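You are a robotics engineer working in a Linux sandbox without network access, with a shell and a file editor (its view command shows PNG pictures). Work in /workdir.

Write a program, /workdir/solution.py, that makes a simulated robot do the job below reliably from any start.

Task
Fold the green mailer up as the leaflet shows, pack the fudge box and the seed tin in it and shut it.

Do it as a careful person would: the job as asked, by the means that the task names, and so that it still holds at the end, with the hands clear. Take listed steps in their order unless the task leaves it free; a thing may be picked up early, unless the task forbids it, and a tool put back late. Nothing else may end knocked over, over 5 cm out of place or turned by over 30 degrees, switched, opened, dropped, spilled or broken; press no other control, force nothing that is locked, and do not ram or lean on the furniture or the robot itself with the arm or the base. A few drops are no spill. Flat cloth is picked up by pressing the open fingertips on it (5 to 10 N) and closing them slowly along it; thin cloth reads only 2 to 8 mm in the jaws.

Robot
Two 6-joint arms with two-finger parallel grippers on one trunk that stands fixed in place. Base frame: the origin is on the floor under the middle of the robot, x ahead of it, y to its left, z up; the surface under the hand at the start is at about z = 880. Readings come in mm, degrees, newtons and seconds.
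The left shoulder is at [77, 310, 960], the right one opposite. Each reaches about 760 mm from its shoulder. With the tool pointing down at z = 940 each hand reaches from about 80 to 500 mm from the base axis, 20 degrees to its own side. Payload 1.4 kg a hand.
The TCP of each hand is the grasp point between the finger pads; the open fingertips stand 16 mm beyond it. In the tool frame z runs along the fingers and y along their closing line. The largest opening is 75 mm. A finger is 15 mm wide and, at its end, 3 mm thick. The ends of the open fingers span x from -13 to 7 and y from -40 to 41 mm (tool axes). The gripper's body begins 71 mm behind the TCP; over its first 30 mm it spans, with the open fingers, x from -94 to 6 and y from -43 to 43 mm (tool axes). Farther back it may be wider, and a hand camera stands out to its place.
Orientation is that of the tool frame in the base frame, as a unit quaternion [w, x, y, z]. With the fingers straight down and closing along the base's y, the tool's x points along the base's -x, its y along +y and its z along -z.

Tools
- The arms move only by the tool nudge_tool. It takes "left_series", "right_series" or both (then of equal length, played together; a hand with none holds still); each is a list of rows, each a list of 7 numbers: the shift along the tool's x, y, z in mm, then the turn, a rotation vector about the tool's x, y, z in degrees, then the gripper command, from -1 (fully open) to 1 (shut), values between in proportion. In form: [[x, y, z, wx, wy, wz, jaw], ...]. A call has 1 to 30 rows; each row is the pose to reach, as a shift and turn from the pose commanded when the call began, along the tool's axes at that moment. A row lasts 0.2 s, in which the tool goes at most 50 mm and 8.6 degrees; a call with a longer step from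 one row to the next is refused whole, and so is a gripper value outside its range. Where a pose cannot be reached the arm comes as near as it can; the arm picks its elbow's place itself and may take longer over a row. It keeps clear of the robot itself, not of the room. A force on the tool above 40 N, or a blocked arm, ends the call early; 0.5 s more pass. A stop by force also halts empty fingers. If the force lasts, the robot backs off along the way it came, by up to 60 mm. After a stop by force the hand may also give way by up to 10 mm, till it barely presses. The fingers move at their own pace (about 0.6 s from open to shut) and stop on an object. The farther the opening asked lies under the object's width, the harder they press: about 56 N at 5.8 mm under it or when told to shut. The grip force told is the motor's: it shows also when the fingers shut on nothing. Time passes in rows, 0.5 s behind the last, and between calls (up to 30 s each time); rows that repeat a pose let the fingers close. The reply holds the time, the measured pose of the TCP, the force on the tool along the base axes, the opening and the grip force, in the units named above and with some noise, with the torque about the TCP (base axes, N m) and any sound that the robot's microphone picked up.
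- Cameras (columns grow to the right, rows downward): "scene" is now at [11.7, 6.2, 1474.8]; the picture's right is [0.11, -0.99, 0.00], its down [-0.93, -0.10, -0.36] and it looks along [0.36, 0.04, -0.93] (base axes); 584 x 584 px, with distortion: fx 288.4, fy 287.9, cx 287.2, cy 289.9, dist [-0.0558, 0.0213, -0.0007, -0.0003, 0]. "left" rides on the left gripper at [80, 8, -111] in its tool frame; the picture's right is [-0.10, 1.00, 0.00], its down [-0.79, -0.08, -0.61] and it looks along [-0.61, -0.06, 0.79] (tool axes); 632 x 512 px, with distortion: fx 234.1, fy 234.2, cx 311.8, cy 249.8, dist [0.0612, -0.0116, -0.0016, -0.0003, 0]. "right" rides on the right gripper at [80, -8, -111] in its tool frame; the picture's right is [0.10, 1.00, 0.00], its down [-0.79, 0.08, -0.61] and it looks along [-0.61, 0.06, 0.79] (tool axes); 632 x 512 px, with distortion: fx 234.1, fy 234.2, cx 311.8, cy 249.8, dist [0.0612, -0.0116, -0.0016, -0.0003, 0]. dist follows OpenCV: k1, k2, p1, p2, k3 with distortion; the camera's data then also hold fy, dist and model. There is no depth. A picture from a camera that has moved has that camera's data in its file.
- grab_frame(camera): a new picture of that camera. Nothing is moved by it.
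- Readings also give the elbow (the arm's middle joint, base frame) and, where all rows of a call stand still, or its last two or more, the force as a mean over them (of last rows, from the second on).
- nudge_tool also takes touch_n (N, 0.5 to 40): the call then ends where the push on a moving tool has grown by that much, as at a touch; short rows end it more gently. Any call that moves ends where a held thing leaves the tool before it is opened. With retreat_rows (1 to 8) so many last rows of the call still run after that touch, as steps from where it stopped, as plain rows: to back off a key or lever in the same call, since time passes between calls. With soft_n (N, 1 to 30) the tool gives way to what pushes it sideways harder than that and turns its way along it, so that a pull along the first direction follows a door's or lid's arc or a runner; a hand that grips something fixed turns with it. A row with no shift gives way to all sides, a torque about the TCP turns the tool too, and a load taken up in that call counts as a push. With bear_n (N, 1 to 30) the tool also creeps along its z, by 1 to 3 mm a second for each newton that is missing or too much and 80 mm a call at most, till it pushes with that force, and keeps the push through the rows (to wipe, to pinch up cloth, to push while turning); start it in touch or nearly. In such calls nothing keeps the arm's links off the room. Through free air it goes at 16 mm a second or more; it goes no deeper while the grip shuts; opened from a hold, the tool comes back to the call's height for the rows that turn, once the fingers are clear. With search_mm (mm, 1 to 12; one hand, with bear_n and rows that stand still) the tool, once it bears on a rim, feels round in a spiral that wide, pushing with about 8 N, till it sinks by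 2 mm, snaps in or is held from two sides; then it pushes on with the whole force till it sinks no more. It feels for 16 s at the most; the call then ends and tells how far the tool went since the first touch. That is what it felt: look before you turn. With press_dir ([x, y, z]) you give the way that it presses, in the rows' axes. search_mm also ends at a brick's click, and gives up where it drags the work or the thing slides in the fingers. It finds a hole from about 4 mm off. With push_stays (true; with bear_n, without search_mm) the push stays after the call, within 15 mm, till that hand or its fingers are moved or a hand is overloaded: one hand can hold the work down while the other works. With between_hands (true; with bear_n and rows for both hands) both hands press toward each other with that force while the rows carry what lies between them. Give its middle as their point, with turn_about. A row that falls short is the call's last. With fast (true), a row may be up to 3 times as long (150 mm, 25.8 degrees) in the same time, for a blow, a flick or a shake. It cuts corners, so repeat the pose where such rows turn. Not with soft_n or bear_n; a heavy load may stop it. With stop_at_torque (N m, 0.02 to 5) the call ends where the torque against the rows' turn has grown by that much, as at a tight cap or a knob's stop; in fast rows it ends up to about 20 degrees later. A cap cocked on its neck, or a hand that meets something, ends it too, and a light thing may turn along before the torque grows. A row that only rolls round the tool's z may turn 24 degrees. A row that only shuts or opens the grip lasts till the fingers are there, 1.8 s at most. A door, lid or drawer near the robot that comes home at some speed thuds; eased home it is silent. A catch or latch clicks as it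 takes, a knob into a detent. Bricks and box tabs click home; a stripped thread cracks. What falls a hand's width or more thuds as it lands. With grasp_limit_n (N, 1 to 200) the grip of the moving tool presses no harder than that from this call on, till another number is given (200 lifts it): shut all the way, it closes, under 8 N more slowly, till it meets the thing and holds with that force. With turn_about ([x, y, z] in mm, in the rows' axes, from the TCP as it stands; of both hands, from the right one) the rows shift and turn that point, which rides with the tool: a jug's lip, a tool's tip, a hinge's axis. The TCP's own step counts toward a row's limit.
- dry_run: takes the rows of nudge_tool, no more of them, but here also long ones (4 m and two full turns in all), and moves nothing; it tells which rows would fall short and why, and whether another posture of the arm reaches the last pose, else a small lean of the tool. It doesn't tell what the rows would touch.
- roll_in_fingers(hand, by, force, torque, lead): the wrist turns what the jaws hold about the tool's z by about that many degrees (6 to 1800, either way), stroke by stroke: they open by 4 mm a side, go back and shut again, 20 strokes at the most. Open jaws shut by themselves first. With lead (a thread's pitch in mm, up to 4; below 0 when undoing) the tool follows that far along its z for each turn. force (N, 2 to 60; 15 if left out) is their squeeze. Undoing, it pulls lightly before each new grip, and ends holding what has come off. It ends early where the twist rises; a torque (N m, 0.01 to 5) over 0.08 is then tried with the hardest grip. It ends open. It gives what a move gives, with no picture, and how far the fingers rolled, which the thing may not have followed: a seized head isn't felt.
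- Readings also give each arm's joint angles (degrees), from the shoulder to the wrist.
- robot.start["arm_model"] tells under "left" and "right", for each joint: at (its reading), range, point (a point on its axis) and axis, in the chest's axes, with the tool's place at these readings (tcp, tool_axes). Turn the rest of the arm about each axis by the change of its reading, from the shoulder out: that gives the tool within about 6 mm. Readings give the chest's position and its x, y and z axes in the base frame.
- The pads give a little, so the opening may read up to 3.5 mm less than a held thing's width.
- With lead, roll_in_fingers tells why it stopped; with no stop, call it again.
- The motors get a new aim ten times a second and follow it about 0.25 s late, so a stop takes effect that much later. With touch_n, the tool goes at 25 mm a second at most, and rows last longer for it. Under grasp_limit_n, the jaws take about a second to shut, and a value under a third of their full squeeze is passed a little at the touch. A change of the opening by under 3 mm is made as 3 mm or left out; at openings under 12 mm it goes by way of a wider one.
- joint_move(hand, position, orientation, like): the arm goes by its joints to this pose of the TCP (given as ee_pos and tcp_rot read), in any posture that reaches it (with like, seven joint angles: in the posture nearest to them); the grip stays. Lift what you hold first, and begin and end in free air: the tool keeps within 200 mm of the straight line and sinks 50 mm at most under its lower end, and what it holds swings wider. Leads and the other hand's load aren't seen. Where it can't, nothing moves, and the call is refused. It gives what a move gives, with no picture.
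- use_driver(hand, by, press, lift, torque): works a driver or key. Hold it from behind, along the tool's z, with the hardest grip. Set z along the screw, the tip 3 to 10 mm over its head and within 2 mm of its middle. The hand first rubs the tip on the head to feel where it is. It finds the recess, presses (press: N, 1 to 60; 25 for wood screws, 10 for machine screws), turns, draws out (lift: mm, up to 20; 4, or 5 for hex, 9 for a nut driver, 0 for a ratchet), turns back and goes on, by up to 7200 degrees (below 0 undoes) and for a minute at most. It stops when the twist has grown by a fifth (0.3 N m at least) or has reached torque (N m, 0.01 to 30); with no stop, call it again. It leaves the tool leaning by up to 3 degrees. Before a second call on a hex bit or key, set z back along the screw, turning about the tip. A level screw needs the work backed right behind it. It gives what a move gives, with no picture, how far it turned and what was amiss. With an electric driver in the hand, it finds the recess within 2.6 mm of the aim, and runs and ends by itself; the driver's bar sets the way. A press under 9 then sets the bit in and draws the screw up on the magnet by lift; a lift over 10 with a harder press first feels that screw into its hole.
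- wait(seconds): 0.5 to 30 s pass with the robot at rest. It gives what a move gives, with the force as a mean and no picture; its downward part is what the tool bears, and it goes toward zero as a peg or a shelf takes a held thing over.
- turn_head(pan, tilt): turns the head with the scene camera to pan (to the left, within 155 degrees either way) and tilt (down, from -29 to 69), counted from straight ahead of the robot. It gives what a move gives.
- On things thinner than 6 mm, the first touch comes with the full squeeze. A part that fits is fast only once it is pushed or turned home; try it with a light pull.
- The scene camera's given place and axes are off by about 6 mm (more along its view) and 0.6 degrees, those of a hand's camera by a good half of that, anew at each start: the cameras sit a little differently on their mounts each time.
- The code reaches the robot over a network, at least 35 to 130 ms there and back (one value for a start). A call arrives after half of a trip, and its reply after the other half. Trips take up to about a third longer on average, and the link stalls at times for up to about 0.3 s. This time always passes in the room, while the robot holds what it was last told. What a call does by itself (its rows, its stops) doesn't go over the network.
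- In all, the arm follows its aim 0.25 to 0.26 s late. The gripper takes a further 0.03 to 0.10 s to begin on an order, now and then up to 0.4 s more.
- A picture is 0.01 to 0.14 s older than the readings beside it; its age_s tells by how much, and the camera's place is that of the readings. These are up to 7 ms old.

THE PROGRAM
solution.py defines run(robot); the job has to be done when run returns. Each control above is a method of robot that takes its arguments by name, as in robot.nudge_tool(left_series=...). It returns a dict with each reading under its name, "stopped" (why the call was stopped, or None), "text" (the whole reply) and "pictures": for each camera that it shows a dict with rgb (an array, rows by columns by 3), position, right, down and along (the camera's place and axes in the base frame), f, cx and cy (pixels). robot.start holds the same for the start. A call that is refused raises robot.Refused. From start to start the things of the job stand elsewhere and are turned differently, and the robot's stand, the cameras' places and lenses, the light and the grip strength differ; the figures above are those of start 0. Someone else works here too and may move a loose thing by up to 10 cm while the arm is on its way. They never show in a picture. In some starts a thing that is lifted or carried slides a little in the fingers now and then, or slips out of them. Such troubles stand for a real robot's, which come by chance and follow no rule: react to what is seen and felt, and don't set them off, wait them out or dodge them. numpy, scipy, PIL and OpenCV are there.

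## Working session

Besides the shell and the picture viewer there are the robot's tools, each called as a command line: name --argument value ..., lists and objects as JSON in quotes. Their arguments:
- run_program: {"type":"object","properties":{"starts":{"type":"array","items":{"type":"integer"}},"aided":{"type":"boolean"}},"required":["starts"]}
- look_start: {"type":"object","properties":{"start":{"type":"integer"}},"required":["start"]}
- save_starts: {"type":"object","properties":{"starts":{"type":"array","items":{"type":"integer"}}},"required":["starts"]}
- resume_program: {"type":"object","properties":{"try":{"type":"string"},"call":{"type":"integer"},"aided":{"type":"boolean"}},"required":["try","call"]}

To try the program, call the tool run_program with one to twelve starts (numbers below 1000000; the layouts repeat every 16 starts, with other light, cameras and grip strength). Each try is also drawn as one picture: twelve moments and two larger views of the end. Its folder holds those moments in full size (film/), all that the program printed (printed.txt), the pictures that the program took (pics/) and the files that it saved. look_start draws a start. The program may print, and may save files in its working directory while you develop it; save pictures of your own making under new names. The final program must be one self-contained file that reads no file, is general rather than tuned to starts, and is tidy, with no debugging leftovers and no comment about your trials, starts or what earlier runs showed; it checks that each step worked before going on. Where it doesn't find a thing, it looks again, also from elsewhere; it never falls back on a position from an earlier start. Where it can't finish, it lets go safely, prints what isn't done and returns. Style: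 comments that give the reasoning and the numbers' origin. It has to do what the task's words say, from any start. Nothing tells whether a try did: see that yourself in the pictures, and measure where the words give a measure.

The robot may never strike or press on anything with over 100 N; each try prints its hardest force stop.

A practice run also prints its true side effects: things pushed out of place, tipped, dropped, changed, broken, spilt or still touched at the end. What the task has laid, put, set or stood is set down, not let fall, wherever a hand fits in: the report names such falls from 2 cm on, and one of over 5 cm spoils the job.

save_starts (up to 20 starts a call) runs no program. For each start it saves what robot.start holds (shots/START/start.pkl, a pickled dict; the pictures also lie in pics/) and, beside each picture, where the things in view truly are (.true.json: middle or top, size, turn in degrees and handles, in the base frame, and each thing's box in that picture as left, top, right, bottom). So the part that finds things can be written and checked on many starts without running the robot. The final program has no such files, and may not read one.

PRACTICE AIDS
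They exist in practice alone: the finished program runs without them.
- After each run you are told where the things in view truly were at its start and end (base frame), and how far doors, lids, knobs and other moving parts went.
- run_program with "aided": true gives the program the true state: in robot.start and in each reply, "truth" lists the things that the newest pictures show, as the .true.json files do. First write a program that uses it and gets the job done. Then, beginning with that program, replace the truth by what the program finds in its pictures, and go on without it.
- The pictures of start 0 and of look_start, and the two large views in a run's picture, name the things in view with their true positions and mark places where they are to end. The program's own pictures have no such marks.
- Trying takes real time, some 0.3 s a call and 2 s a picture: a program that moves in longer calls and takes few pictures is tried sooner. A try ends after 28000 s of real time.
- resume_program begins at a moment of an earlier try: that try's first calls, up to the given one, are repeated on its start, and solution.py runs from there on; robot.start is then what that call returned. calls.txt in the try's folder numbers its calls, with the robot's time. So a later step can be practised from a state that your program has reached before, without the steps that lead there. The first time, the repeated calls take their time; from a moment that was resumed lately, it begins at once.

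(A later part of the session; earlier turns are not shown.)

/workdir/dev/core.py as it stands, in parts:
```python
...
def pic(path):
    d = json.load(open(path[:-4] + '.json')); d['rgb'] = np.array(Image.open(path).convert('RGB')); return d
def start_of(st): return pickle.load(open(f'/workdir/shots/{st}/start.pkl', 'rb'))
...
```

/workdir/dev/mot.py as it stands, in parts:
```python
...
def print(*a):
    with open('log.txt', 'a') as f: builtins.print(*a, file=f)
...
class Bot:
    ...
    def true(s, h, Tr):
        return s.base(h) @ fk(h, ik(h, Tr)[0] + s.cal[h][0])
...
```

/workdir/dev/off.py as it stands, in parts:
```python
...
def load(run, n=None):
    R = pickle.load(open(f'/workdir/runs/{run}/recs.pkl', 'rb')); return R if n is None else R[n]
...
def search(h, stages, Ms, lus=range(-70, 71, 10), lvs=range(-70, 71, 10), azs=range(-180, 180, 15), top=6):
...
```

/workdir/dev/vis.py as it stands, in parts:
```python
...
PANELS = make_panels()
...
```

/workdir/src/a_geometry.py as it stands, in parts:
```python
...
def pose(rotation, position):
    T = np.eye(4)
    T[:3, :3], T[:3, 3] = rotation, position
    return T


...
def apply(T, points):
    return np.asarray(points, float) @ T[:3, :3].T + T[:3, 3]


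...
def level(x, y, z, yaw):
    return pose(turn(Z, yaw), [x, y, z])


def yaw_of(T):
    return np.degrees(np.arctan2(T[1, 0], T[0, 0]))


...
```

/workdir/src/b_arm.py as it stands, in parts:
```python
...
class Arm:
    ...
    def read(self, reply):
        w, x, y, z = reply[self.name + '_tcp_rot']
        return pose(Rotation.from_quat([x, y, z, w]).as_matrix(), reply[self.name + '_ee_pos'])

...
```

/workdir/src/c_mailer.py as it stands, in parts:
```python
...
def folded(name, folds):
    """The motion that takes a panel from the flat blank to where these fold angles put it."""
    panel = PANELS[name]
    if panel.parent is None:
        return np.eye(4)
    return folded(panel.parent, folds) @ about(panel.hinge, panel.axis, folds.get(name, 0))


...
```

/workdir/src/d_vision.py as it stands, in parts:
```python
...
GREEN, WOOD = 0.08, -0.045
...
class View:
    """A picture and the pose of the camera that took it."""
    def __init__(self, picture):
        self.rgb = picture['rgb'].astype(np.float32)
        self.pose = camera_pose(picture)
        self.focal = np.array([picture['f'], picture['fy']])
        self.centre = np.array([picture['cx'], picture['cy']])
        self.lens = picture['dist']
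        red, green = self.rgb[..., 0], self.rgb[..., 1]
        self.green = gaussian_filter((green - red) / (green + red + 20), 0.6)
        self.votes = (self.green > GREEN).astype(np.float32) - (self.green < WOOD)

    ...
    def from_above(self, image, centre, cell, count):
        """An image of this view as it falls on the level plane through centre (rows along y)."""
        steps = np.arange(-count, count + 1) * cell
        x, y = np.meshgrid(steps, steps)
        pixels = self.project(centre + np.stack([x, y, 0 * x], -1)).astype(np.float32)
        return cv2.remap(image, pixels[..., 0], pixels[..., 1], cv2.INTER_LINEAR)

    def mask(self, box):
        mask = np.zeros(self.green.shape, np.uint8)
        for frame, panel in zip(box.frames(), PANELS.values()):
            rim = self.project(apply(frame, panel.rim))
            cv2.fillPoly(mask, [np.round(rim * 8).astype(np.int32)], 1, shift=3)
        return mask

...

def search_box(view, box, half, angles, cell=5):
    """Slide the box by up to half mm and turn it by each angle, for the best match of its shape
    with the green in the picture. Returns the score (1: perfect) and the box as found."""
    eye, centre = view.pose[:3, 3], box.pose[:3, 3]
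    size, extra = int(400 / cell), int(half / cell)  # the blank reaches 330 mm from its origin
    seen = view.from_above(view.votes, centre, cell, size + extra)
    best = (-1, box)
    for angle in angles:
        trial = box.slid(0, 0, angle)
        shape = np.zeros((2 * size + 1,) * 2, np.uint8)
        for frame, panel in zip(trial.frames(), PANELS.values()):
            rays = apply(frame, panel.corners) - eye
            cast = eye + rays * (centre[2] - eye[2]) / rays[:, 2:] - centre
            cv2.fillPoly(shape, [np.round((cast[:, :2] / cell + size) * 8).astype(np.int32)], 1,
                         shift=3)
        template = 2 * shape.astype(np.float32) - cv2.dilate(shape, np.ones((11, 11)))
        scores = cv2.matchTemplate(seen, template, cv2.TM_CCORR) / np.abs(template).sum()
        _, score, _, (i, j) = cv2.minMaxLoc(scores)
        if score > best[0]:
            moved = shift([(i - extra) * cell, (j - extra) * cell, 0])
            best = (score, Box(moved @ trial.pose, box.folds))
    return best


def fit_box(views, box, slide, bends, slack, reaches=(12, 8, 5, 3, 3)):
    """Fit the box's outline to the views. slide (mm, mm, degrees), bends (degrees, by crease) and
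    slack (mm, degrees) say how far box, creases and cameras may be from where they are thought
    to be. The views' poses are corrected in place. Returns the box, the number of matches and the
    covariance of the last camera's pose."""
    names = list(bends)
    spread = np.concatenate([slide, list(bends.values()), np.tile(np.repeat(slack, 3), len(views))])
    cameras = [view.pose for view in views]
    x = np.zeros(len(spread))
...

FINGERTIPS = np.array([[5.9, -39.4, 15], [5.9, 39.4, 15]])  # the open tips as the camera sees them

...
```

View /workdir/v/m.png

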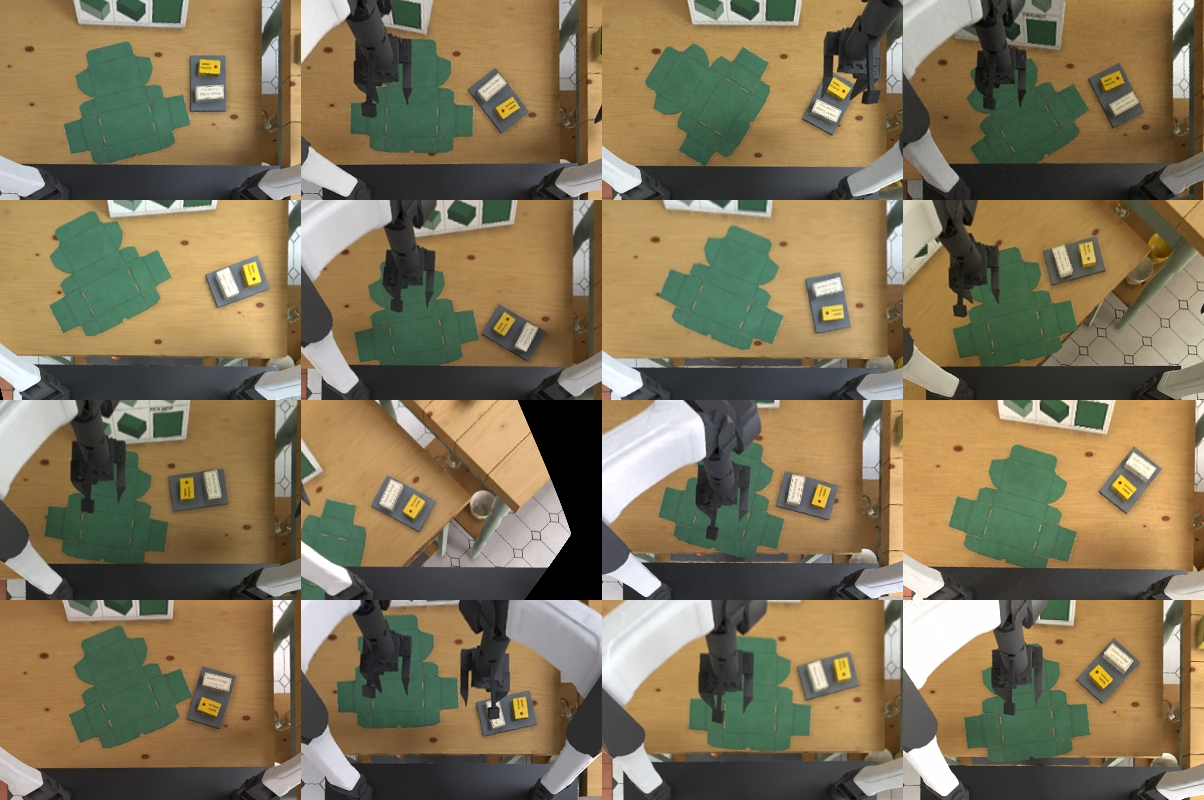

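```bash
cd /workdir/dev; cat > g2.py <<'E'
exec(open('core.py').read())
np.set_printoptions(precision=2)
def feats(c):
    r,g,b = c; s = r+g+b+20
    return np.array([(g-r)/(g+r+20), (g-b)/(g+b+20)])
for st in range(16):
    s = start_of(st); v = View(s['pictures']['scene'])
    tr = json.load(open(glob.glob(f'/workdir/shots/{st}/pics/*scene.true.json')[0]))
    tr = tr if isinstance(tr, list) else tr['things']
    T = {t['name']: t for t in tr}
    im = v.from_above(v.rgb, np.array([450,0,740.]), 4, 60).reshape(-1,3); g=(im[:,1]-im[:,0])/(im[:,1]+im[:,0]+20)
    wood = np.median(im[g<WOOD],0); out = f'{st:2} wood {wood.astype(int)} {feats(wood)}'
    a, b = np.array(T['fudge box']['centre']), np.array(T['seed tin']['centre'])
    for name, c, n in (('fudge', a+[0,0,9], 8), ('tin', b+[0,0,9], 8), ('board', (a+b)/2-[0,0,9], 3)):
        p = np.percentile(v.from_above(v.rgb, c, 2, n).reshape(-1,3), 70, axis=0); out += f' {name} {p/wood} {feats(p)}'
    print(out)
E
python3 g2.py; ls ../runs/041_start0/pics ../runs/040_start0/pics 2>/dev/null | grep png | tr '\n' ' '; grep -l "packed" ../runs/0*/log.txt
```

```text
 0 wood [177 144  93] [-0.1  0.2] fudge [1.35 1.65 2.41] [-0.    0.03] tin [1.3  1.36 0.43] [-0.08  0.61] board [0.53 0.7  1.17] [ 0.03 -0.03]
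 1 wood [163 129  79] [-0.11  0.22] fudge [1.38 1.69 2.46] [-0.02  0.05] tin [1.35 1.4  0.73] [-0.09  0.48] board [0.54 0.72 1.2 ] [ 0.02 -0.01]
 2 wood [182 147  90] [-0.1   0.22] fudge [1.37 1.68 2.44] [-0.    0.06] tin [1.36 1.43 0.74] [-0.08  0.48] board [0.54 0.71 1.18] [ 0.03 -0.01]
 3 wood [141 107  60] [-0.13  0.25] fudge [1.38 1.72 2.53] [-0.03  0.09] tin [1.34 1.41 0.5 ] [-0.11  0.6 ] board [0.56 0.74 1.24] [0.   0.02]
 4 wood [201 166 105] [-0.09  0.21] fudge [1.27 1.53 2.33] [-0.    0.01] tin [1.27 1.47 0.73] [-0.02  0.49] board [0.58 0.75 1.22] [ 0.03 -0.02]
 5 wood [170 131  79] [-0.12  0.23] fudge [1.14 1.4  2.08] [-0.02  0.05] tin [1.16 1.2  0.62] [-0.1   0.48] board [0.41 0.54 0.91] [ 0.01 -0.01]
 6 wood [188 156 103] [-0.09  0.19] fudge [1.32 1.59 2.28] [0.   0.02] tin [1.29 1.38 0.9 ] [-0.06  0.37] board [0.57 0.74 1.22] [ 0.04 -0.04]
 7 wood [160 125  72] [-0.11  0.24] fudge [1.35 1.64 2.31] [-0.02  0.1 ] tin [1.36 1.52 1.36] [-0.07  0.3 ] board [0.52 0.66 1.02] [-0.    0.05]
 8 wood [137 108  63] [-0.11  0.24] fudge [1.42 1.74 2.55] [-0.01  0.07] tin [1.36 1.41 0.36] [-0.09  0.67] board [0.5  0.66 1.1 ] [0.02 0.01]
 9 wood [164 128  82] [-0.12  0.2 ] fudge [1.48 1.81 2.6 ] [-0.02  0.04] tin [1.44 1.52 0.85] [-0.09  0.44] board [0.59 0.78 1.29] [ 0.01 -0.03]
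10 wood [177 139  89] [-0.11  0.2 ] fudge [1.38 1.67 2.35] [-0.02  0.05] tin [1.36 1.4  0.67] [-0.1   0.49] board [0.52 0.69 1.1 ] [ 0.01 -0.01]
11 wood [213 163  97] [-0.13  0.24] fudge [1.19 1.53 2.27] [-0.01  0.06] tin [1.19 1.31 0.47] [-0.08  0.61] board [0.85 0.98 0.86] [-0.06  0.29]
12 wood [149 109  66] [-0.14  0.22] fudge [1.47 1.85 2.68] [-0.04  0.06] tin [1.37 1.46 0.67] [-0.12  0.51] board [0.5  0.68 1.13] [-0. -0.]
13 wood [157 123  80] [-0.11  0.19] fudge [0.39 0.47 0.74] [-0.02 -0.01] tin [1.46 1.54 0.85] [-0.09  0.44] board [0.55 0.73 1.19] [ 0.02 -0.03]
14 wood [175 141  87] [-0.1   0.22] fudge [1.39 1.69 2.43] [-0.01  0.06] tin [1.39 1.49 0.85] [-0.07  0.45] board [0.53 0.67 1.06] [0.01 0.01]
15 wood [180 137  80] [-0.13  0.24] fudge [1.4  1.74 2.5 ] [-0.03  0.08] tin [1.32 1.37 0.46] [-0.11  0.62] board [0.51 0.68 1.12] [0.   0.01]
362_scene.png 369_scene.png 372_scene.png 363_scene.png 371_right.png 374_right.png ../runs/037_start0/log.txt
../runs/038_start0/log.txt
```

```bash
cd /workdir/dev; cat ../runs/0*/log.txt | grep '>>' | sed -E 's/[0-9]+(\.[0-9]+)?/N/g' | sort | uniq -c | sort -rn | cut -c1-260 | head -20; for r in 039 040 041 044 045 046; do ./lg ../runs/${r}_start0 2>/dev/null | cut -c1-200 | grep -v '^   near' | head -18; done; ls ../runs/039_start0
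```

```text
     24    >> ["stopped in row N (left hand): the force on the tool changed by as much as was asked; the commanded pose now lies on the row's line, as far along as the tool got"]
     20    >> ["stopped in row N (right hand): the force on the tool changed by as much as was asked; the commanded pose now lies on the row's line, as far along as the tool got"]
      5    >> ['right hand out of reach, approached as far as the arm can: row N (row N: the arm would meet the other arm; short by N mm and N degrees)']
      4    >> ["right hand out of reach, approached as far as the arm can: row N (row N: the arm would meet the robot's body; short by N mm and N degrees)"]
      2    >> ['stopped in row N (left hand): the held thing left the tool; the commanded pose is now the measured one']
      2    >> ['left hand out of reach, approached as far as the arm can: row N (row N: the arm would meet the other arm; short by N mm and N degrees)', 'stops so far: N, the hardest at N N', 'stopped in row N (left hand): the force on the tool passed its limi
      2    >> ['heard: click, click']
      1    >> ['the right forearm leant on something, up to N N']
      1    >> ['stops so far: N, the hardest at N N', 'stopped in row N (left hand): the force on the tool passed its limit at N N (the readings are from after the stop); the commanded pose is now the measured one']
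      1    >> ['left hand out of reach, approached as far as the arm can: row N (row N: the arm would meet the other arm; short by N mm and N degrees)', 'stops so far: N, the hardest at N N']
      1    >> ['left hand out of reach, approached as far as the arm can: row N (row N: joint N at its end (N is at the shoulder); short by N mm and N degrees)']
      1    >> ["left hand out of reach, approached as far as the arm can: row N (row N: the arm would meet the robot's body; short by N mm and N degrees)"]
../runs/039_start0
[276 403.4] flap pinched l:[-60.4  68.8 218.7] d[0.4 1.6 2.7] F[ 1 -1  0] w2.0 M[385, 58, 742] -91.0 0 BW=89.4 FW=89.2 LLW=88.9
[278 407.9] wing 90 r:[106.   68.  126.8] d[-6.  -7.3  1.8] F[ 3  6 -2] w63.2 M[382, 62, 742] -92.0 0 BW=89.9 LLW=88.9 RLW=83.1
[279 409.1] wing 135 r:[ 71.7  59.1 126. ] d[-3.7  1.6  2.6] F[ 3 -4  1] w63.6 M[381, 62, 742] -92.0 0 BW=89.9 FW=89.3 LLW=88.9 RLW=130.8
[280 410.5] wing flat r:[ 70.6  60.7 126.7] d[-2.6  6.   1.7] F[ 6 -3 -1] w6.5 M[382, 65, 742] -94.0 0 BW=90.4 FW=89.4 LLW=88.9 RLW=172.0 TF=2.1
[282 412.4] flap free l:[-102.2   70.2  256.1] d[0.1 0.1 0.6] F[ 2 -6 -1] w40.3 r:[ 69.3  60.9 126.8] d[-1.3  5.8  1.7] F[ 1 -3  0] w4.9 M[389, 75, 742] -101.0 0 BW=90.0 FW=89.4 LLW=88.9 RLW=172.0
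[284 417.1] flap l:[-42.3  36.4 183.3] d[ -2.7   2.7 -16.2] F[-3 -6 10] w0.0 r:[ 77.8  77.1 125.7] d[-5.  -0.2  2.8] F[5 0 1] w4.9 M[391, 74, 752] -104.0 9 BW=89.1 LLW=93.6 L=7.7 RLW=172.0 TF=115.2
[286 420.2] flap off l:[-89.6  42.9 229.8] d[-0.4 -0.1 -0.6] F[ 1 -6  0] w0.0 r:[ 76.   74.4 126.5] d[-3.2  2.4  2. ] F[ 1 -1  0] w4.9 M[397, 75, 742] -104.0 0 BW=89.0 FW=89.4 LLW=89.0 RLW=172.0 TF=61
[288 423.5] wing off l:[-89.7  43.  229.8] d[-0.3 -0.2 -0.6] F[ 3 -3 -1] w0.0 r:[155.3  92.9 128.3] d[-2.   0.2  0.1] F[-1  1 -2] w61.5 M[398, 75, 741] -103.0 0 BW=89.1 LLW=89.0 RLW=103.1 TF=61.5
[289 423.5] seen M[398, 75, 741] -103.0 0 BW=89.1 LLW=89.0 RLW=103.1 TF=61.5
../runs/040_start0
[291 428.1] backstop r:[68.1 71.9 39.6] d[-3.1 -0.9  0.4] F[-2  7 -3] w0.0 M[396, 76, 741] -104.0 0 BW=89.6 FW=89.5 LLW=88.9 RLW=103.0 TF=61.5
[293 433.7] close 0 61 l:[ 45.4  38.  217.5] d[-0.4  1.   1.4] F[3 5 2] w0.0 r:[67.9 71.4 39.2] d[-2.9 -0.4  0.8] F[ 0  4 -1] w0.0 M[395, 76, 741] -104.0 0 BW=89.7 FW=89.5 LLW=88.9 RLW=103.0 TF=61.5
[294 435.9] close 30 72 l:[ 44.6 -32.7 176.1] d[ 0.1 -2.1 -0.8] F[-1 -2 -1] w0.0 r:[67.6 70.3 39. ] d[-2.5 -1.4  1.3] F[-2  4 -3] w0.0 M[395, 76, 741] -104.0 0 BW=91.1 FW=89.5 LLW=88.9 RLW=102.9 TF=62
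[295 437.6] close 52 95 l:[ 46.1 -54.7 121.5] d[-0.7  0.3 -0.7] F[0 0 2] w0.0 r:[68.5 67.1 38.7] d[-3.  -2.2  2.1] F[-1  4  0] w0.0 M[393, 77, 741] -105.0 0 BW=91.1 FW=89.5 LLW=88.9 RLW=102.9 TF=61.6
[296 437.6] seen M[393, 77, 741] -105.0 0 BW=91.1 FW=89.5 LLW=88.9 RLW=102.9 TF=61.6
[297 438.8] close 60 106 l:[ 47.5 -49.9 103.5] d[-1.2  0.9 -0.2] F[0 0 2] w0.0 r:[68.2 65.9 40.1] d[-2.5 -3.   1. ] F[-1  2  0] w0.0 M[393, 77, 741] -105.0 0 BW=91.1 FW=89.5 LLW=88.9 RLW=102.9 TF=61.6
[298 439.8] close 68 108 l:[ 48.1 -49.6  85.9] d[-1.3  0.5  0.9] F[1 1 2] w0.0 r:[68.2 65.8 40.1] d[-2.6 -2.9  1. ] F[0 2 0] w0.0 M[393, 77, 741] -105.0 0 BW=91.1 FW=89.5 LLW=88.9 RLW=102.9 TF=61.6
[299 439.8] seen M[393, 77, 741] -105.0 0 BW=91.1 FW=89.5 LLW=88.9 RLW=102.9 TF=61.6
[300 440.9] close 73 104 l:[ 47.4 -55.3  74.4] d[-1.   0.5 -0. ] F[-2 -1  1] w0.0 r:[68.2 66.4 40.3] d[-2.7 -1.5  0.5] F[ 1 -3  1] w0.0 M[393, 77, 741] -105.0 0 BW=91.1 FW=89.5 RLW=102.9 TF=61.6
../runs/041_start0
[292 430.7] hooked l:[  1.   43.9 176.2] d[-1.   1.7  1.9] F[1 7 1] w74.8 M[398, 75, 741] -103.0 0 BW=89.1 FW=89.5 LLW=89.0 RLW=103.1 TF=61.5
[293 432.5] lid 30 l:[  1.8 -10.1 156.3] d[-1.8 -8.   0.1] F[0 6 0] w75.0 M[370, 81, 742] -103.0 0 BW=91.2 FW=89.5 LLW=88.9 L=6.7 RLW=102.8 TF=61.2
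[294 433.9] lid 56 l:[  1.7 -27.4 127.4] d[ -1.7 -12.9  -5.3] F[ 0 -2 10] w70.4 M[354, 84, 741] -103.0 0 BW=91.2 FW=89.5 LLW=88.8 L=10.9 RLW=102.7 TF=72.2
   >> ['stopped in row 4 (left hand): the held thing left the tool; the commanded pose is now the measured one']
[295 435.6] squeeze 85 l:[  3.8 -11.7 127.5] d[0. 0. 0.] F[0 2 3] w58.1 M[354, 83, 741] -102.0 0 BW=91.2 FW=89.5 LLW=88.8 L=10.6 RLW=102.7 TF=85.5
[296 437.2] squeeze 108 l:[  3.1 -13.1 120.4] d[ -3.1 -18.4 -16. ] F[-2 -3 16] w55.8 M[354, 83, 742] -102.0 0 BW=91.1 FW=89.5 LLW=88.8 L=16.9 RLW=102.7 TF=94.8
[298 438.2] lid 66 l:[  3.7 -10.1 118.4] d[ -3.7 -24.8 -24.6] F[ 0 -3 17] w55.8 M[354, 82, 742] -102.0 0 BW=90.2 FW=89.5 LLW=88.8 L=21.4 RLW=102.7 TF=99.7
[299 439.4] lid 73 l:[  4.2 -24.1  99.1] d[ -4.2 -13.4 -18. ] F[-1 -4 10] w55.4 M[357, 82, 756] -101.0 13 BW=89.7 FW=89.5 LLW=88.8 L=52.8 RLW=102.7 TF=85.6
../runs/044_start0
[292 430.7] on top l:[ -2.   80.5 207.5] d[-1.5  0.6 -1.3] F[ 0 -3  2] w67.8 M[398, 75, 741] -103.0 0 BW=89.2 LLW=89.0 RLW=103.0 TF=86.2
[293 432.7] lid 25 l:[ -2.5  24.5 185.6] d[-1.2 -2.9 -0.6] F[1 5 4] w67.8 M[398, 75, 741] -103.0 0 BW=91.2 FW=89.5 LLW=89.0 L=19.8 RLW=102.9 TF=84.9
[294 434.3] lid 50 l:[ -1.8 -17.4 146.8] d[-0.6  0.9  0.4] F[1 4 3] w67.8 M[398, 75, 741] -103.0 0 BW=91.2 FW=89.5 LLW=89.0 L=34.8 RLW=102.9 TF=87.4
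[295 436.2] straddle l:[  0.4 -35.4 122.8] d[-0.4 -4.9 -0.8] F[-1  2  2] w69.0 M[398, 75, 741] -103.0 0 BW=91.2 FW=89.5 LLW=89.0 L=50.9 RLW=102.8 TF=73.3
[296 438.2] squeeze 85 l:[  1.5 -41.1 110.4] d[-1.5  4.   1.2] F[0 1 2] w60.7 M[398, 75, 741] -103.0 0 BW=91.2 FW=89.5 LLW=89.0 L=58.4 RLW=102.8 TF=79.6
[297 439.6] squeeze 108 l:[  0.9 -35.8 101.8] d[-0.9  4.3  2.6] F[0 1 1] w49.5 M[410, 72, 741] -103.0 0 FW=89.5 LLW=88.9 L=64.7 RLW=102.8 TF=82.5
[299 440.9] lid 66 l:[  1.  -38.7  90.5] d[-1.   3.8  3.4] F[1 1 0] w49.5 M[410, 72, 741] -103.0 0 FW=89.5 LLW=88.9 L=70.3 RLW=102.8 TF=82.5
[300 442.1] lid 73 l:[  2.4 -38.7  80.4] d[-2.4  1.2  0.7] F[0 2 1] w49.6 M[414, 71, 741] -103.0 0 FW=89.5 LLW=88.9 L=75.0 RLW=102.7 TF=82.2
../runs/045_start0
[297 440.7] backstop l:[  0.6 -36.7 122.6] d[-0.6 -3.7 -0.6] F[0 3 2] w71.2 r:[28.4 73.6 40.7] d[-3.4 -2.6  1.3] F[-3  6 -3] w0.0 M[397, 76, 741] -103.0 0 BW=91.2 FW=89.5 LLW=89.0 L=51.1 RLW=102.8 TF=
[298 441.9] squeeze 85 l:[  0.3 -33.  122.4] d[-0.   9.2  2. ] F[-1  1  0] w61.4 r:[28.2 71.6 41.2] d[-2.7 -6.4  1.3] F[ 3 -1  0] w0.0 M[396, 76, 741] -103.0 0 BW=91.2 FW=89.5 LLW=89.0 L=52.8 RLW=102.
[299 443.6] squeeze 108 l:[ -1.3 -29.6 109. ] d[ 1.3 15.1  8.5] F[0 1 2] w48.6 r:[27.9 71.  40.9] d[ -2.  -11.4   2.4] F[ 3 -1  0] w0.0 M[396, 76, 741] -103.0 0 BW=91.2 FW=89.5 LLW=89.0 L=58.4 RLW=102
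[301 444.9] lid 66 l:[ -0.2 -34.6  93.3] d[ 0.1 13.1  9.8] F[0 0 1] w48.6 r:[27.9 71.  40.9] d[ -2.  -11.4   2.4] F[ 3 -1  0] w0.0 M[396, 76, 741] -103.0 0 BW=91.2 FW=89.5 LLW=89.0 L=65.8 RLW=102.8 TF
[302 446.1] lid 73 l:[ -0.2 -37.3  81.4] d[0.  8.6 7. ] F[-2 -1  3] w48.6 r:[27.7 71.5 41.3] d[-2.  -9.1  1.7] F[ 2 -1  2] w0.0 M[396, 76, 741] -103.0 0 BW=91.2 FW=89.5 LLW=89.0 L=71.6 RLW=102.8 TF=11
../runs/046_start0
[304 448.2] lid 76 l:[  1.6 -38.8  88. ] d[-1.6 -5.2 -2.7] F[-1 -3  3] w48.5 M[396, 75, 741] -103.0 0 BW=91.2 FW=89.4 LLW=89.0 L=72.6 RLW=102.8 TF=101.7
[305 449.4] lid 84 l:[  1.2 -43.5  80.3] d[-1.2 -3.  -1.4] F[-1 -4  1] w48.5 M[394, 76, 741] -104.0 0 BW=91.2 FW=89.4 LLW=88.9 L=81.0 RLW=102.8 TF=97.3
[306 450.6] lid 90 l:[  0.7 -45.3  71.4] d[-3.  -2.3 -0.7] F[ 0 -3  2] w48.5 M[393, 76, 741] -104.0 0 BW=91.2 FW=89.2 LLW=89.1 L=89.1 RLW=102.8 TF=90.6
[307 452.8] press l:[ -1.1 -45.6  67.8] d[-6.6 -3.4 -3.8] F[1 3 9] w48.3 M[393, 76, 741] -104.0 0 BW=91.2 FW=89.2 LLW=89.1 L=90.9 RLW=102.8 TF=88.7
[309 456.1] up l:[  0.1 -47.5 131. ] d[-0.1  1.5  2. ] F[ 0  0 -2] w48.5 M[393, 76, 741] -104.0 0 BW=91.2 FW=89.2 LLW=89.1 L=90.9 RLW=102.8 TF=88.8
[311 458.9] seen M[392, 76, 741] -104.0 0 BW=91.2 FW=89.2 LLW=89.1 L=90.9 RLW=102.7 TF=88.8
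[313 462.6] seen M[392, 76, 741] -104.0 0 BW=91.2 FW=89.2 LLW=89.1 L=90.9 RLW=102.7 TF=88.8
calls.txt
film
film.png
log.txt
pics
printed.txt
recs.pkl
solution.py
state.pkl
```

```bash
cd /workdir && python3 - <<'E'
s = open('src/d_vision.py').read()
a = s.index('def search_box'); b = s.index('def fit_box')
s = s[:a] + '''def search(view, votes, start, faces, half, angles, cell):
    """Slide a thing from the pose start by up to half mm and turn it by each angle, for the best
    match of its faces with the votes (1 on it, -1 beside it). Returns score and pose."""
    eye, centre = view.pose[:3, 3], start[:3, 3]
    size, extra = int(1.2 * np.abs(np.vstack(faces)).max() / cell) + 8, int(half / cell)
    seen = view.from_above(votes, centre, cell, size + extra)
    best = (-1, start)
    for angle in angles:
        trial = start @ level(0, 0, 0, angle)
        shape = np.zeros((2 * size + 1,) * 2, np.uint8)
        for face in faces:
            rays = apply(trial, face) - eye
            cast = eye + rays * (centre[2] - eye[2]) / rays[:, 2:] - centre
            cv2.fillPoly(shape, [np.round((cast[:, :2] / cell + size) * 8).astype(np.int32)], 1,
                         shift=3)
        template = 2 * shape.astype(np.float32) - cv2.dilate(shape, np.ones((11, 11)))
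        scores = cv2.matchTemplate(seen, template, cv2.TM_CCORR) / np.abs(template).sum()
        _, score, _, (i, j) = cv2.minMaxLoc(scores)
        if score > best[0]:
            best = (score, shift([(i - extra) * cell, (j - extra) * cell, 0]) @ trial)
    return best


def search_box(view, box, half, angles, cell=5):
    faces = [apply(folded(name, box.folds), panel.corners) for name, panel in PANELS.items()]
    score, found = search(view, view.votes, box.pose, faces, half, angles, cell)
    return score, Box(found, box.folds)


''' + s[b:]
s = s.replace('''        red, green = self.rgb[..., 0], self.rgb[..., 1]
        self.green = gaussian_filter((green - red) / (green + red + 20), 0.6)
''', '''        red, green, blue = np.moveaxis(self.rgb, 2, 0)
        self.green = gaussian_filter((green - red) / (green + red + 20), 0.6)
        # This ratio is 0.2 on the wood and 0.5 on the tin.
        self.yellow = (green - blue) / (green + blue + 20) > 0.36
''')
s = s.replace('''FINGERTIPS =''', '''GOODS = {'fudge box': np.array([105, 50, 20]), 'seed tin': np.array([80, 52, 19])}
BOARD = 9  # height of the board that the goods lie on


def find_good(view, name, near, half):
    """The pose of a good's middle, at the height of the pose near and within half mm of it."""
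    # The cream box is 2.4 times as blue as the wood, the board 1.2 times, the card less.
    pale = view.rgb[..., 2] > 1.6 * np.median(view.rgb[view.green < WOOD][:, 2])
    own = (view.yellow if name == 'seed tin' else pale).astype(np.uint8)
    # The print on the lids is some 4 mm wide; fill it in.
    blot = int(6 * view.focal[0] / np.linalg.norm(near[:3, 3] - view.pose[:3, 3])) // 2 * 2 + 3
    votes = 2 * cv2.morphologyEx(own, cv2.MORPH_CLOSE, np.ones((blot, blot))).astype(np.float32) - 1
    face = [GOODS[name] * [(.5, .5, 0), (-.5, .5, 0), (-.5, -.5, 0), (.5, -.5, 0)]]
    rough = search(view, votes, near, face, half, np.arange(-90, 90, 10), 4)[1]
    score, found = search(view, votes, rough, face, 9, np.arange(-9, 10, 1.5), 1.5)
    return found if score > 0.5 else None


class Table:
    """Where the table top is bare or lies under the mailer, as the scene camera shows it."""

    CELL, COUNT = 4, 180

    def __init__(self, view, centre):
        self.centre = centre
        bare = ((view.votes != 0) & ~view.yellow).astype(np.uint8)
        bare = view.from_above(cv2.morphologyEx(bare, cv2.MORPH_CLOSE, np.ones((3, 3))),
                               centre, self.CELL, self.COUNT)
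        self.map = cv2.distanceTransform(bare, cv2.DIST_L2, 5) * self.CELL

    def room(self, points):
        """The least distance from these points to another thing or to the table's edge."""
        cells = (points - self.centre)[:, 1::-1] / self.CELL + self.COUNT
        return map_coordinates(self.map, cells.T, order=1).min()


FINGERTIPS =''')
open('src/d_vision.py', 'w').write(s)
E
cd dev; cat > g3.py <<'E'
exec(open('core.py').read())
def things(p):
    tr = json.load(open(p)); tr = tr if isinstance(tr, list) else tr['things']; return {t['name']: t for t in tr}
tiles = []
for st in range(16):
    T = things(glob.glob(f'/workdir/shots/{st}/pics/*scene.true.json')[0])
    fs = sorted(glob.glob(f'/workdir/runs/047_start{st}/pics/*scene.png'))
    v = View(pic(fs[0]) if fs else start_of(st)['pictures']['scene']); t0 = time.time(); out = f'{st:2}'
    for n in GOODS:
        P = find_good(v, n, level(450, -100, 759, 0), 350)
        out += f' {n}: ' + (str(None) if P is None else f"{P[:2,3] - T[n]['centre'][:2]} {(yaw_of(P) - T[n]['yaw'] + 90) % 180 - 90:.0f}")
    print(out, round(time.time() - t0, 2))
    tb = Table(v, np.array([450, 0, 740.])); tiles.append(np.clip(tb.map * 8, 0, 255)[::-1, ::-1].T[80:280, 30:330])
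W = np.vstack([np.hstack(tiles[i:i+4]) for i in range(0,16,4)])
Image.fromarray(W.astype(np.uint8)).save('../v/m.png')
print(sorted(glob.glob('/workdir/runs/03[78]_start0/pics/*.png')))
E
python3 g3.py
```

```text
 0 fudge box: [ 5. -4.] -1 seed tin: [ 0. -2.] 2 0.04
 1 fudge box: [10.5  6.5] -2 seed tin: [5. 9.] -0 0.04
 2 fudge box: [-0.5  0.5] -2 seed tin: [-6.  6.] 2 0.04
 3 fudge box: [11.5  9. ] 0 seed tin: [ 6.5 13.5] 4 0.04
 4 fudge box: [ 3.  -8.5] -1 seed tin: [-5. -6.] -2 0.04
 5 fudge box: [-3.   1.5] -2 seed tin: [-6.5  6.5] 2 0.04
 6 fudge box: [-0.5  0. ] -1 seed tin: [-3.5 11. ] 27 0.04
 7 fudge box: [6.  4.5] 0 seed tin: [   6.5 -281.5] -60 0.04
 8 fudge box: [11.5 -9. ] -1 seed tin: [ 6.  -2.5] -1 0.04
 9 fudge box: [-4.5  0.5] -0 seed tin: [-11.   0.] -0 0.04
10 fudge box: [18.   1.5] -0 seed tin: [11.5  5. ] -2 0.04
11 fudge box: [  5.  -21.5] -0 seed tin: [ -2.5 -13. ] -2 0.04
12 fudge box: [-2.5 -3. ] -0 seed tin: [-7.5  1.5] -4 0.04
13 fudge box: None seed tin: [4.  5.5] -0 0.04
14 fudge box: [21.  8.] 0 seed tin: [14.5 13. ] 0 0.04
15 fudge box: [6.5 1.5] 0 seed tin: [0.5 6.5] -2 0.04
['/workdir/runs/037_start0/pics/308_scene.png', '/workdir/runs/037_start0/pics/314_scene.png', '/workdir/runs/037_start0/pics/316_right.png', '/workdir/runs/037_start0/pics/320_right.png', '/workdir/runs/037_start0/pics/322_right.png', '/workdir/runs/037_start0/pics/327_right.png', '/workdir/runs/037_start0/pics/329_right.png', '/workdir/runs/037_start0/pics/333_right.png', '/workdir/runs/037_start0/pics/335_right.png', '/workdir/runs/037_start0/pics/340_right.png', '/workdir/runs/037_start0/pics/342_scene.png', '/workdir/runs/038_start0/pics/315_scene.png', '/workdir/runs/038_start0/pics/317_right.png', '/workdir/runs/038_start0/pics/321_right.png', '/workdir/runs/038_start0/pics/323_right.png',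 '/workdir/runs/038_start0/pics/327_right.png', '/workdir/runs/038_start0/pics/330_right.png', '/workdir/runs/038_start0/pics/334_right.png', '/workdir/runs/038_start0/pics/336_right.png', '/workdir/runs/038_start0/pics/340_right.png', '/workdir/runs/038_start0/pics/342_scene.png']
```

View /workdir/v/m.png

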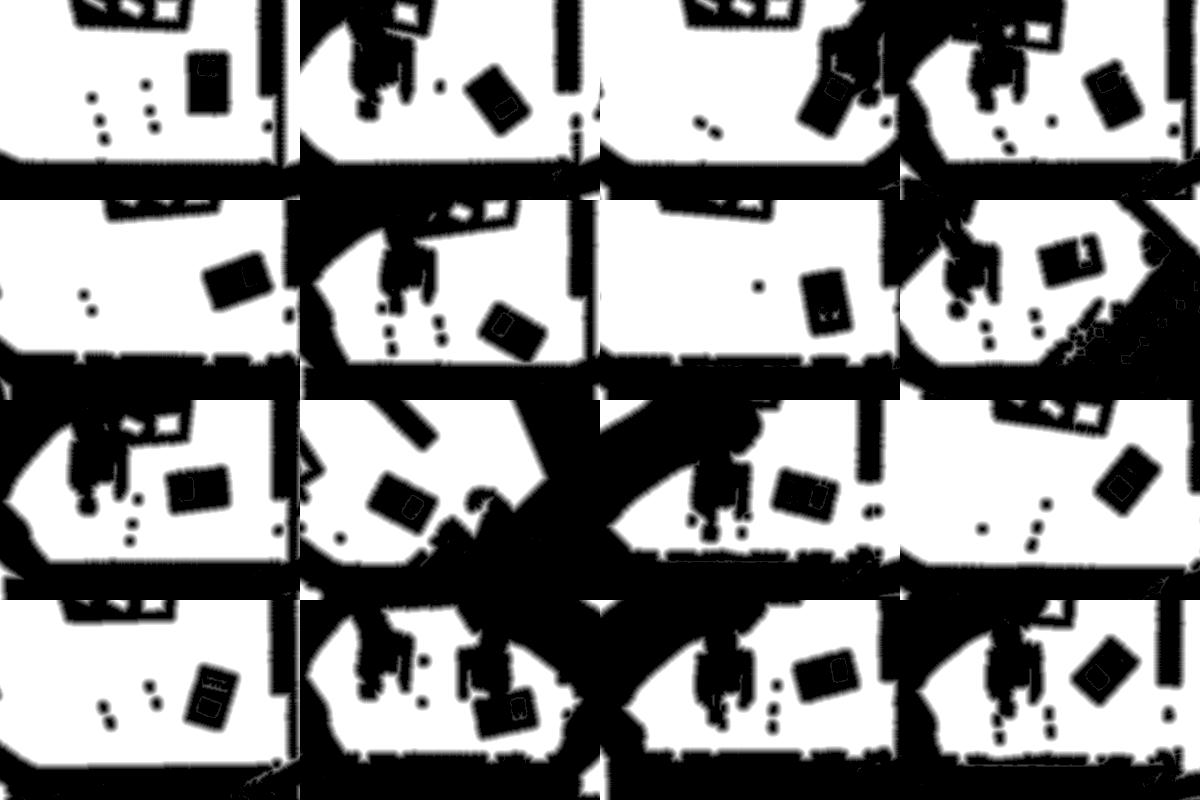

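```bash
cd /workdir/dev; cat > g4.py <<'E'
exec(open('core.py').read())
def things(p):
    tr = json.load(open(p)); tr = tr if isinstance(tr, list) else tr['things']; return {t['name']: t for t in tr}
rows = []
for st in (6, 7, 4, 5):
    T = things(glob.glob(f'/workdir/shots/{st}/pics/*scene.true.json')[0])
    v = View(pic(sorted(glob.glob(f'/workdir/runs/047_start{st}/pics/*scene.png'))[1]))
    c = (np.array(T['seed tin']['centre']) + T['fudge box']['centre']) / 2
    im = v.from_above(v.rgb, c, 1.2, 105); r, g, b = np.moveaxis(im, 2, 0)
    rows.append(np.vstack([im, np.repeat(np.clip((g - b) / (g + b + 20) * 400, 0, 255)[..., None], 3, 2)]))
for f in ('317', '330'):
    im = cv2.resize(pic(f'/workdir/runs/038_start0/pics/{f}_right.png')['rgb'].astype(np.float32)[:422, 150:480], (211, 211)); r, g, b = np.moveaxis(im, 2, 0)
    rows.append(np.vstack([im, np.repeat(np.clip((g - b) / (g + b + 20) * 400, 0, 255)[..., None], 3, 2)]))
Image.fromarray(np.hstack(rows).astype(np.uint8)).save('../v/m.png')
E
python3 g4.py
```

```text
(no output)
```

View /workdir/v/m.png

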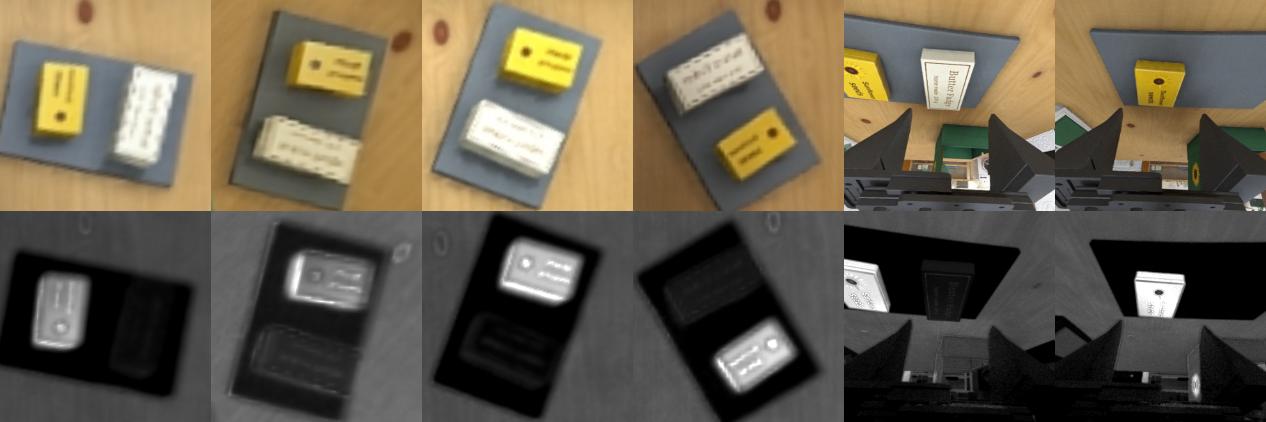

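```bash
cd /workdir && python3 - <<'E'
s = open('src/d_vision.py').read()
s = s.replace('''        # This ratio is 0.2 on the wood and 0.5 on the tin.
        self.yellow = (green - blue) / (green + blue + 20) > 0.36
''', '''        # The goods are told by comparing with the wood, which takes out light and colour cast. The
        # cream box has 2.4 times its blue (the board 1.2), the tin 1.4 to 3 times its yellowness.
        wood, yellow = self.green < WOOD, (green - blue) / (green + blue + 20)
        self.goods = {'fudge box': blue > 1.6 * np.median(blue[wood]),
                      'seed tin': (yellow > 1.3 * np.median(yellow[wood])) & (self.green < 0.03)}
''')
s = s.replace('''    # The cream box is 2.4 times as blue as the wood, the board 1.2 times, the card less.
    pale = view.rgb[..., 2] > 1.6 * np.median(view.rgb[view.green < WOOD][:, 2])
    own = (view.yellow if name == 'seed tin' else pale).astype(np.uint8)
''', '''    own = view.goods[name].astype(np.uint8)
''')
s = s.replace('''        bare = ((view.votes != 0) & ~view.yellow).astype(np.uint8)
        bare = view.from_above(cv2.morphologyEx(bare, cv2.MORPH_CLOSE, np.ones((3, 3))),
                               centre, self.CELL, self.COUNT)
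        self.map = cv2.distanceTransform(bare, cv2.DIST_L2, 5) * self.CELL
''', '''        bare = ((view.votes != 0) & ~view.goods['seed tin']).astype(np.uint8)
        bare = view.from_above(bare, centre, self.CELL, self.COUNT)
        # Knots in the wood, slots in the card and blurred edges are narrower than any thing.
        bare = cv2.morphologyEx(bare, cv2.MORPH_CLOSE, np.ones((5, 5)))
        self.map = cv2.distanceTransform(bare, cv2.DIST_L2, 5) * self.CELL
''')
open('src/d_vision.py', 'w').write(s)
E
cd dev; sed -i 's/pic(fs\[0\])/pic(fs[1])/' g3.py; sed -i '$d' g3.py; cat >> g3.py <<'E'
for f, n, c in (('317', 'fudge box', [465, -228, 759]), ('330', 'seed tin', [565, -226, 758])):
    v = View(pic(f'/workdir/runs/038_start0/pics/{f}_right.png')); P = find_good(v, n, level(*c, 0), 120); print(n, P[:3,3] - c, yaw_of(P))
E
python3 g3.py
```

```text
 0 fudge box: [ 5. -4.] -1 seed tin: [ 0. -2.] -4 0.04
 1 fudge box: [10.5  6.5] 2 seed tin: [5. 9.] 3 0.03
 2 fudge box: [-0.5  0.5] -2 seed tin: [-4.5  6. ] 2 0.03
 3 fudge box: [11.5  9. ] 0 seed tin: [ 6.  13.5] 4 0.03
 4 fudge box: [ 2.  -9.5] 0 seed tin: [-3.5 -6. ] -4 0.03
 5 fudge box: [-3.   1.5] -2 seed tin: [-6.5  6.5] 2 0.03
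 6 fudge box: [-0.5  1.5] -1 seed tin: [-6.5  5.5] -2 0.03
 7 fudge box: [6.  4.5] 0 seed tin: [-3.5  8. ] 0 0.03
 8 fudge box: [11.5 -9. ] -1 seed tin: [ 6. -5.] -7 0.03
 9 fudge box: [-4.5  0.5] -0 seed tin: [-9.5  0. ] 0 0.03
10 fudge box: [18.   1.5] -0 seed tin: [13.  5.] -0 0.03
11 fudge box: [  5.  -21.5] -0 seed tin: [  0.  -14.5] 10 0.03
12 fudge box: [-2.5 -3. ] -0 seed tin: [-7.5  0.5] -4 0.03
13 fudge box: [10.  2.] -0 seed tin: [4. 4.] -2 0.03
14 fudge box: [21.  8.] 0 seed tin: [16. 13.] 0 0.03
15 fudge box: [6.5 1.5] 0 seed tin: [3. 5.] 5 0.03
fudge box [-9.5  0.   0. ] -87.0
seed tin [-6.5  6.   0. ] -92.99999999999999
```

View /workdir/v/m.png

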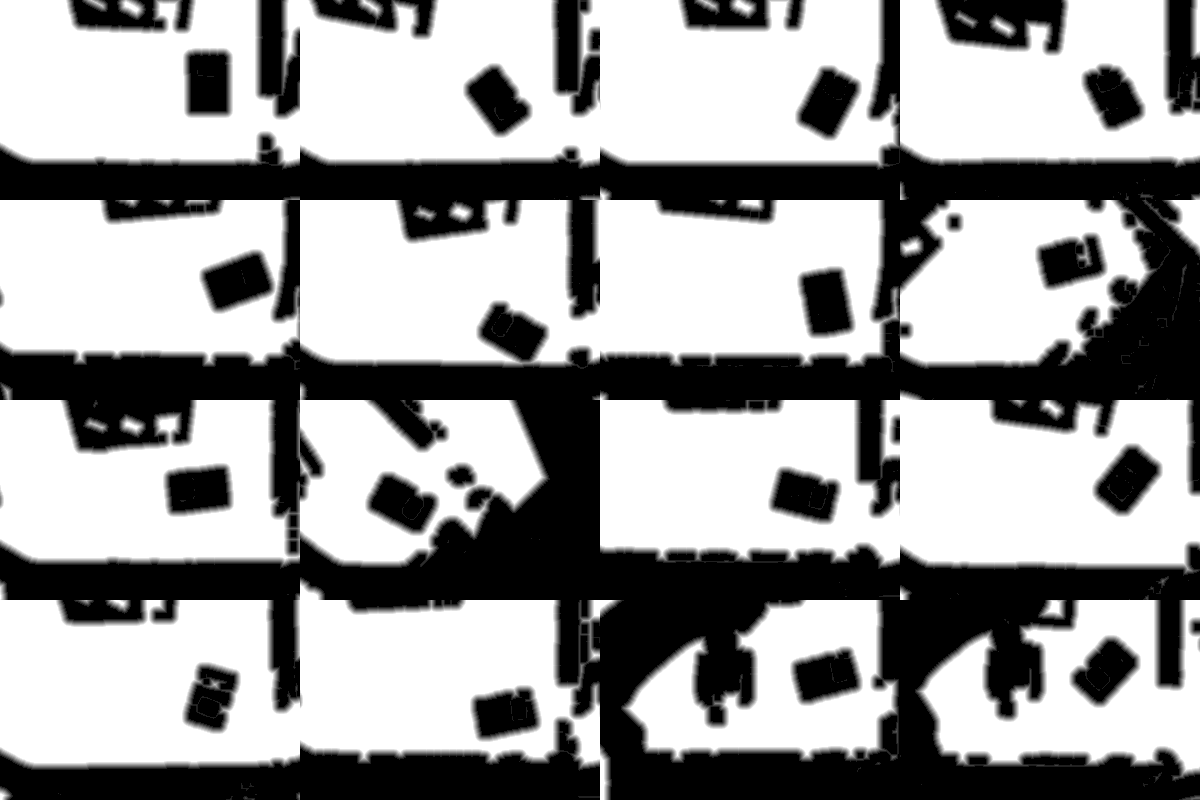

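```bash
cd /workdir && python3 - <<'E'
s = open('src/d_vision.py').read()
a = s.index('    def __init__(self, view, centre):'); b = s.index("        # Knots in the wood")
s = s[:a] + '''    def __init__(self, view, box):
        self.centre = box.pose[:3, 3]
        wood = (view.green < WOOD) & ~np.any(list(view.goods.values()), axis=0)
        bare = view.from_above(wood | view.mask(box), self.centre, self.CELL, self.COUNT)
''' + s[b:]
s = s.replace("# Knots in the wood, slots in the card and blurred edges are narrower than any thing.", "# Knots in the wood and blurred edges are narrower than any thing.")
open('src/d_vision.py', 'w').write(s)
E
cat dev/k1.py; cat dev/clear.py | head -30; sed -n 1,60p runs/047_start1/log.txt | cut -c1-200 | head -12; cat runs/047_start1/calls.txt | head -5; ls runs/047_start1
```

```text
exec(open('core.py').read())
D = pickle.load(open('c1.pkl', 'rb')); out = {}
for st, (M, L) in D.items():
    t0 = time.time(); r = start_of(st); arms = [Arm(h, r) for h in ('left', 'right')]
    sv = View(pic(L[0]['f'])); sc, box = search_box(sv, Box(level(400, 150, 740, 0), {}), 350, np.arange(-180, 180, 5), 8)
    sc2, box = search_box(sv, box, 20, np.arange(-4, 4.1, 1), 3); t1 = time.time()
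    shots = {a: [View(pic(x['f'])) for x in L if x['c'] == a.name and x['tag'] == 'view' and x['r'][a.name + '_width'] > 70 and len(x['match'][0]) > 140][:4] for a in arms}
    box = calibrate(shots, box); told = sv.pose; t2 = time.time()
    _, n, cov = fit_box([sv], box, (0, 0, 0), {}, (6, .6))
    E = []; tz = []
    for a in arms:
        for x in L:
            if x['c'] == a.name and len(x['match'][0]) > 130 and x['tag'] == 'view':
                C = a.mount @ from_six(a.errors[9:]); E.append(np.linalg.norm(((box.pose @ inv(shift([0, 0, -1.45]) @ M) @ x['T'] - a.true_camera(x['told'])) @ inv(C) @ [0, 0, 16, 1])[:3]))
            if x['c'] == a.name and x['tag'] == 'touch': tz.append(apply(a.true_pose(a.read(x['r'])), [0, 0, 16])[2] - box.pose[2, 3] - 2.9)
    print(st, round(sc, 2), round(sc2, 2), box.pose[:3, 3] - M[:3, 3] + [0, 0, 1.45], round(yaw_of(box.pose) - yaw_of(M), 1), n, np.percentile(E, [50, 90]), np.array(tz), to_six(inv(told) @ sv.pose), np.array([t1 - t0, t2 - t1]))
    out[st] = ([a.errors for a in arms], inv(told) @ sv.pose, box.pose)
pickle.dump(out, open('k1.pkl', 'wb'))

def hull(h, T):
    """spheres (centres, radii) that cover a hand with shut fingers, its camera, wrist and forearm"""
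    s = SIDE[h]
    own = [(0, 0, 12, 6), (-4, 0, -4, 11), (-10, 0, -22, 16), (-17, 0, -42, 23), (87, 8 * s, -121, 22), (45, 0, -135, 12),
           (-44, 0, -105, 32), (-44, 0, -135, 32), (-44, 0, -166, 35)] + [(x, y, -76, 17) for x in (-78, -44, -10) for y in (-28, 0, 28)]
    own = np.array(own, float); P = fk(h, ik(h, T)[0], True)[1]
    arm = [P[4], P[3]] + [P[3] + (P[2] - P[3]) * t for t in (.2, .4, .6)]
    return np.vstack([own[:, :3] @ T[:3, :3].T + T[:3, 3], arm]), np.concatenate([own[:, 3], [35] * 5])

def gap_between(A, B):
    (a, r), (c, t) = hull('left', A), hull('right', B)
    d = np.linalg.norm(a[:, None] - c, axis=2) - r[:, None] - t
    return d.min(), np.unravel_index(d.argmin(), d.shape)

def gap_to_plate(h, T):
    a, r = hull(h, T)
    d = np.linalg.norm(np.maximum(np.abs(a - [32, 0, 883]) - [113, 420, 10], 0), axis=1) - r
    return d.min(), d.argmin()
   >> ["stopped in row 11 (left hand): the force on the tool changed by as much as was asked; the commanded pose now lies on the row's line, as far along as the tool got"]
[49 54.2] touch l:[-30.5   0.5   1.4] d[0. 0. 0.] F[1 0 1] w0.0 M[369, 151, 741] -92.0 0 
   >> ["stopped in row 9 (left hand): the force on the tool changed by as much as was asked; the commanded pose now lies on the row's line, as far along as the tool got"]
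[54 60.5] touch l:[-29.6  -0.5   7.5] d[0. 0. 0.] F[-2  1  3] w0.0 M[369, 151, 741] -92.0 0 
   >> ["stopped in row 12 (right hand): the force on the tool changed by as much as was asked; the commanded pose now lies on the row's line, as far along as the tool got"]
[102 115.1] touch r:[82.2  2.9  4.2] d[0. 0. 0.] F[-4  1  1] w0.0 M[369, 151, 741] -92.0 0 
   >> ["stopped in row 11 (right hand): the force on the tool changed by as much as was asked; the commanded pose now lies on the row's line, as far along as the tool got"]
[107 121.7] touch r:[29.1 -0.   2.4] d[0. 0. 0.] F[0 0 1] w0.0 M[369, 152, 741] -92.0 0 
1 2.2 s nudge_tool
2 3.6 s nudge_tool
3 3.7 s grab_frame
4 5.5 s nudge_tool
5 6.5 s wait
calls.txt
film
film.png
log.txt
pics
printed.txt
recs.pkl
shots.pkl
solution.py
state.pkl
```

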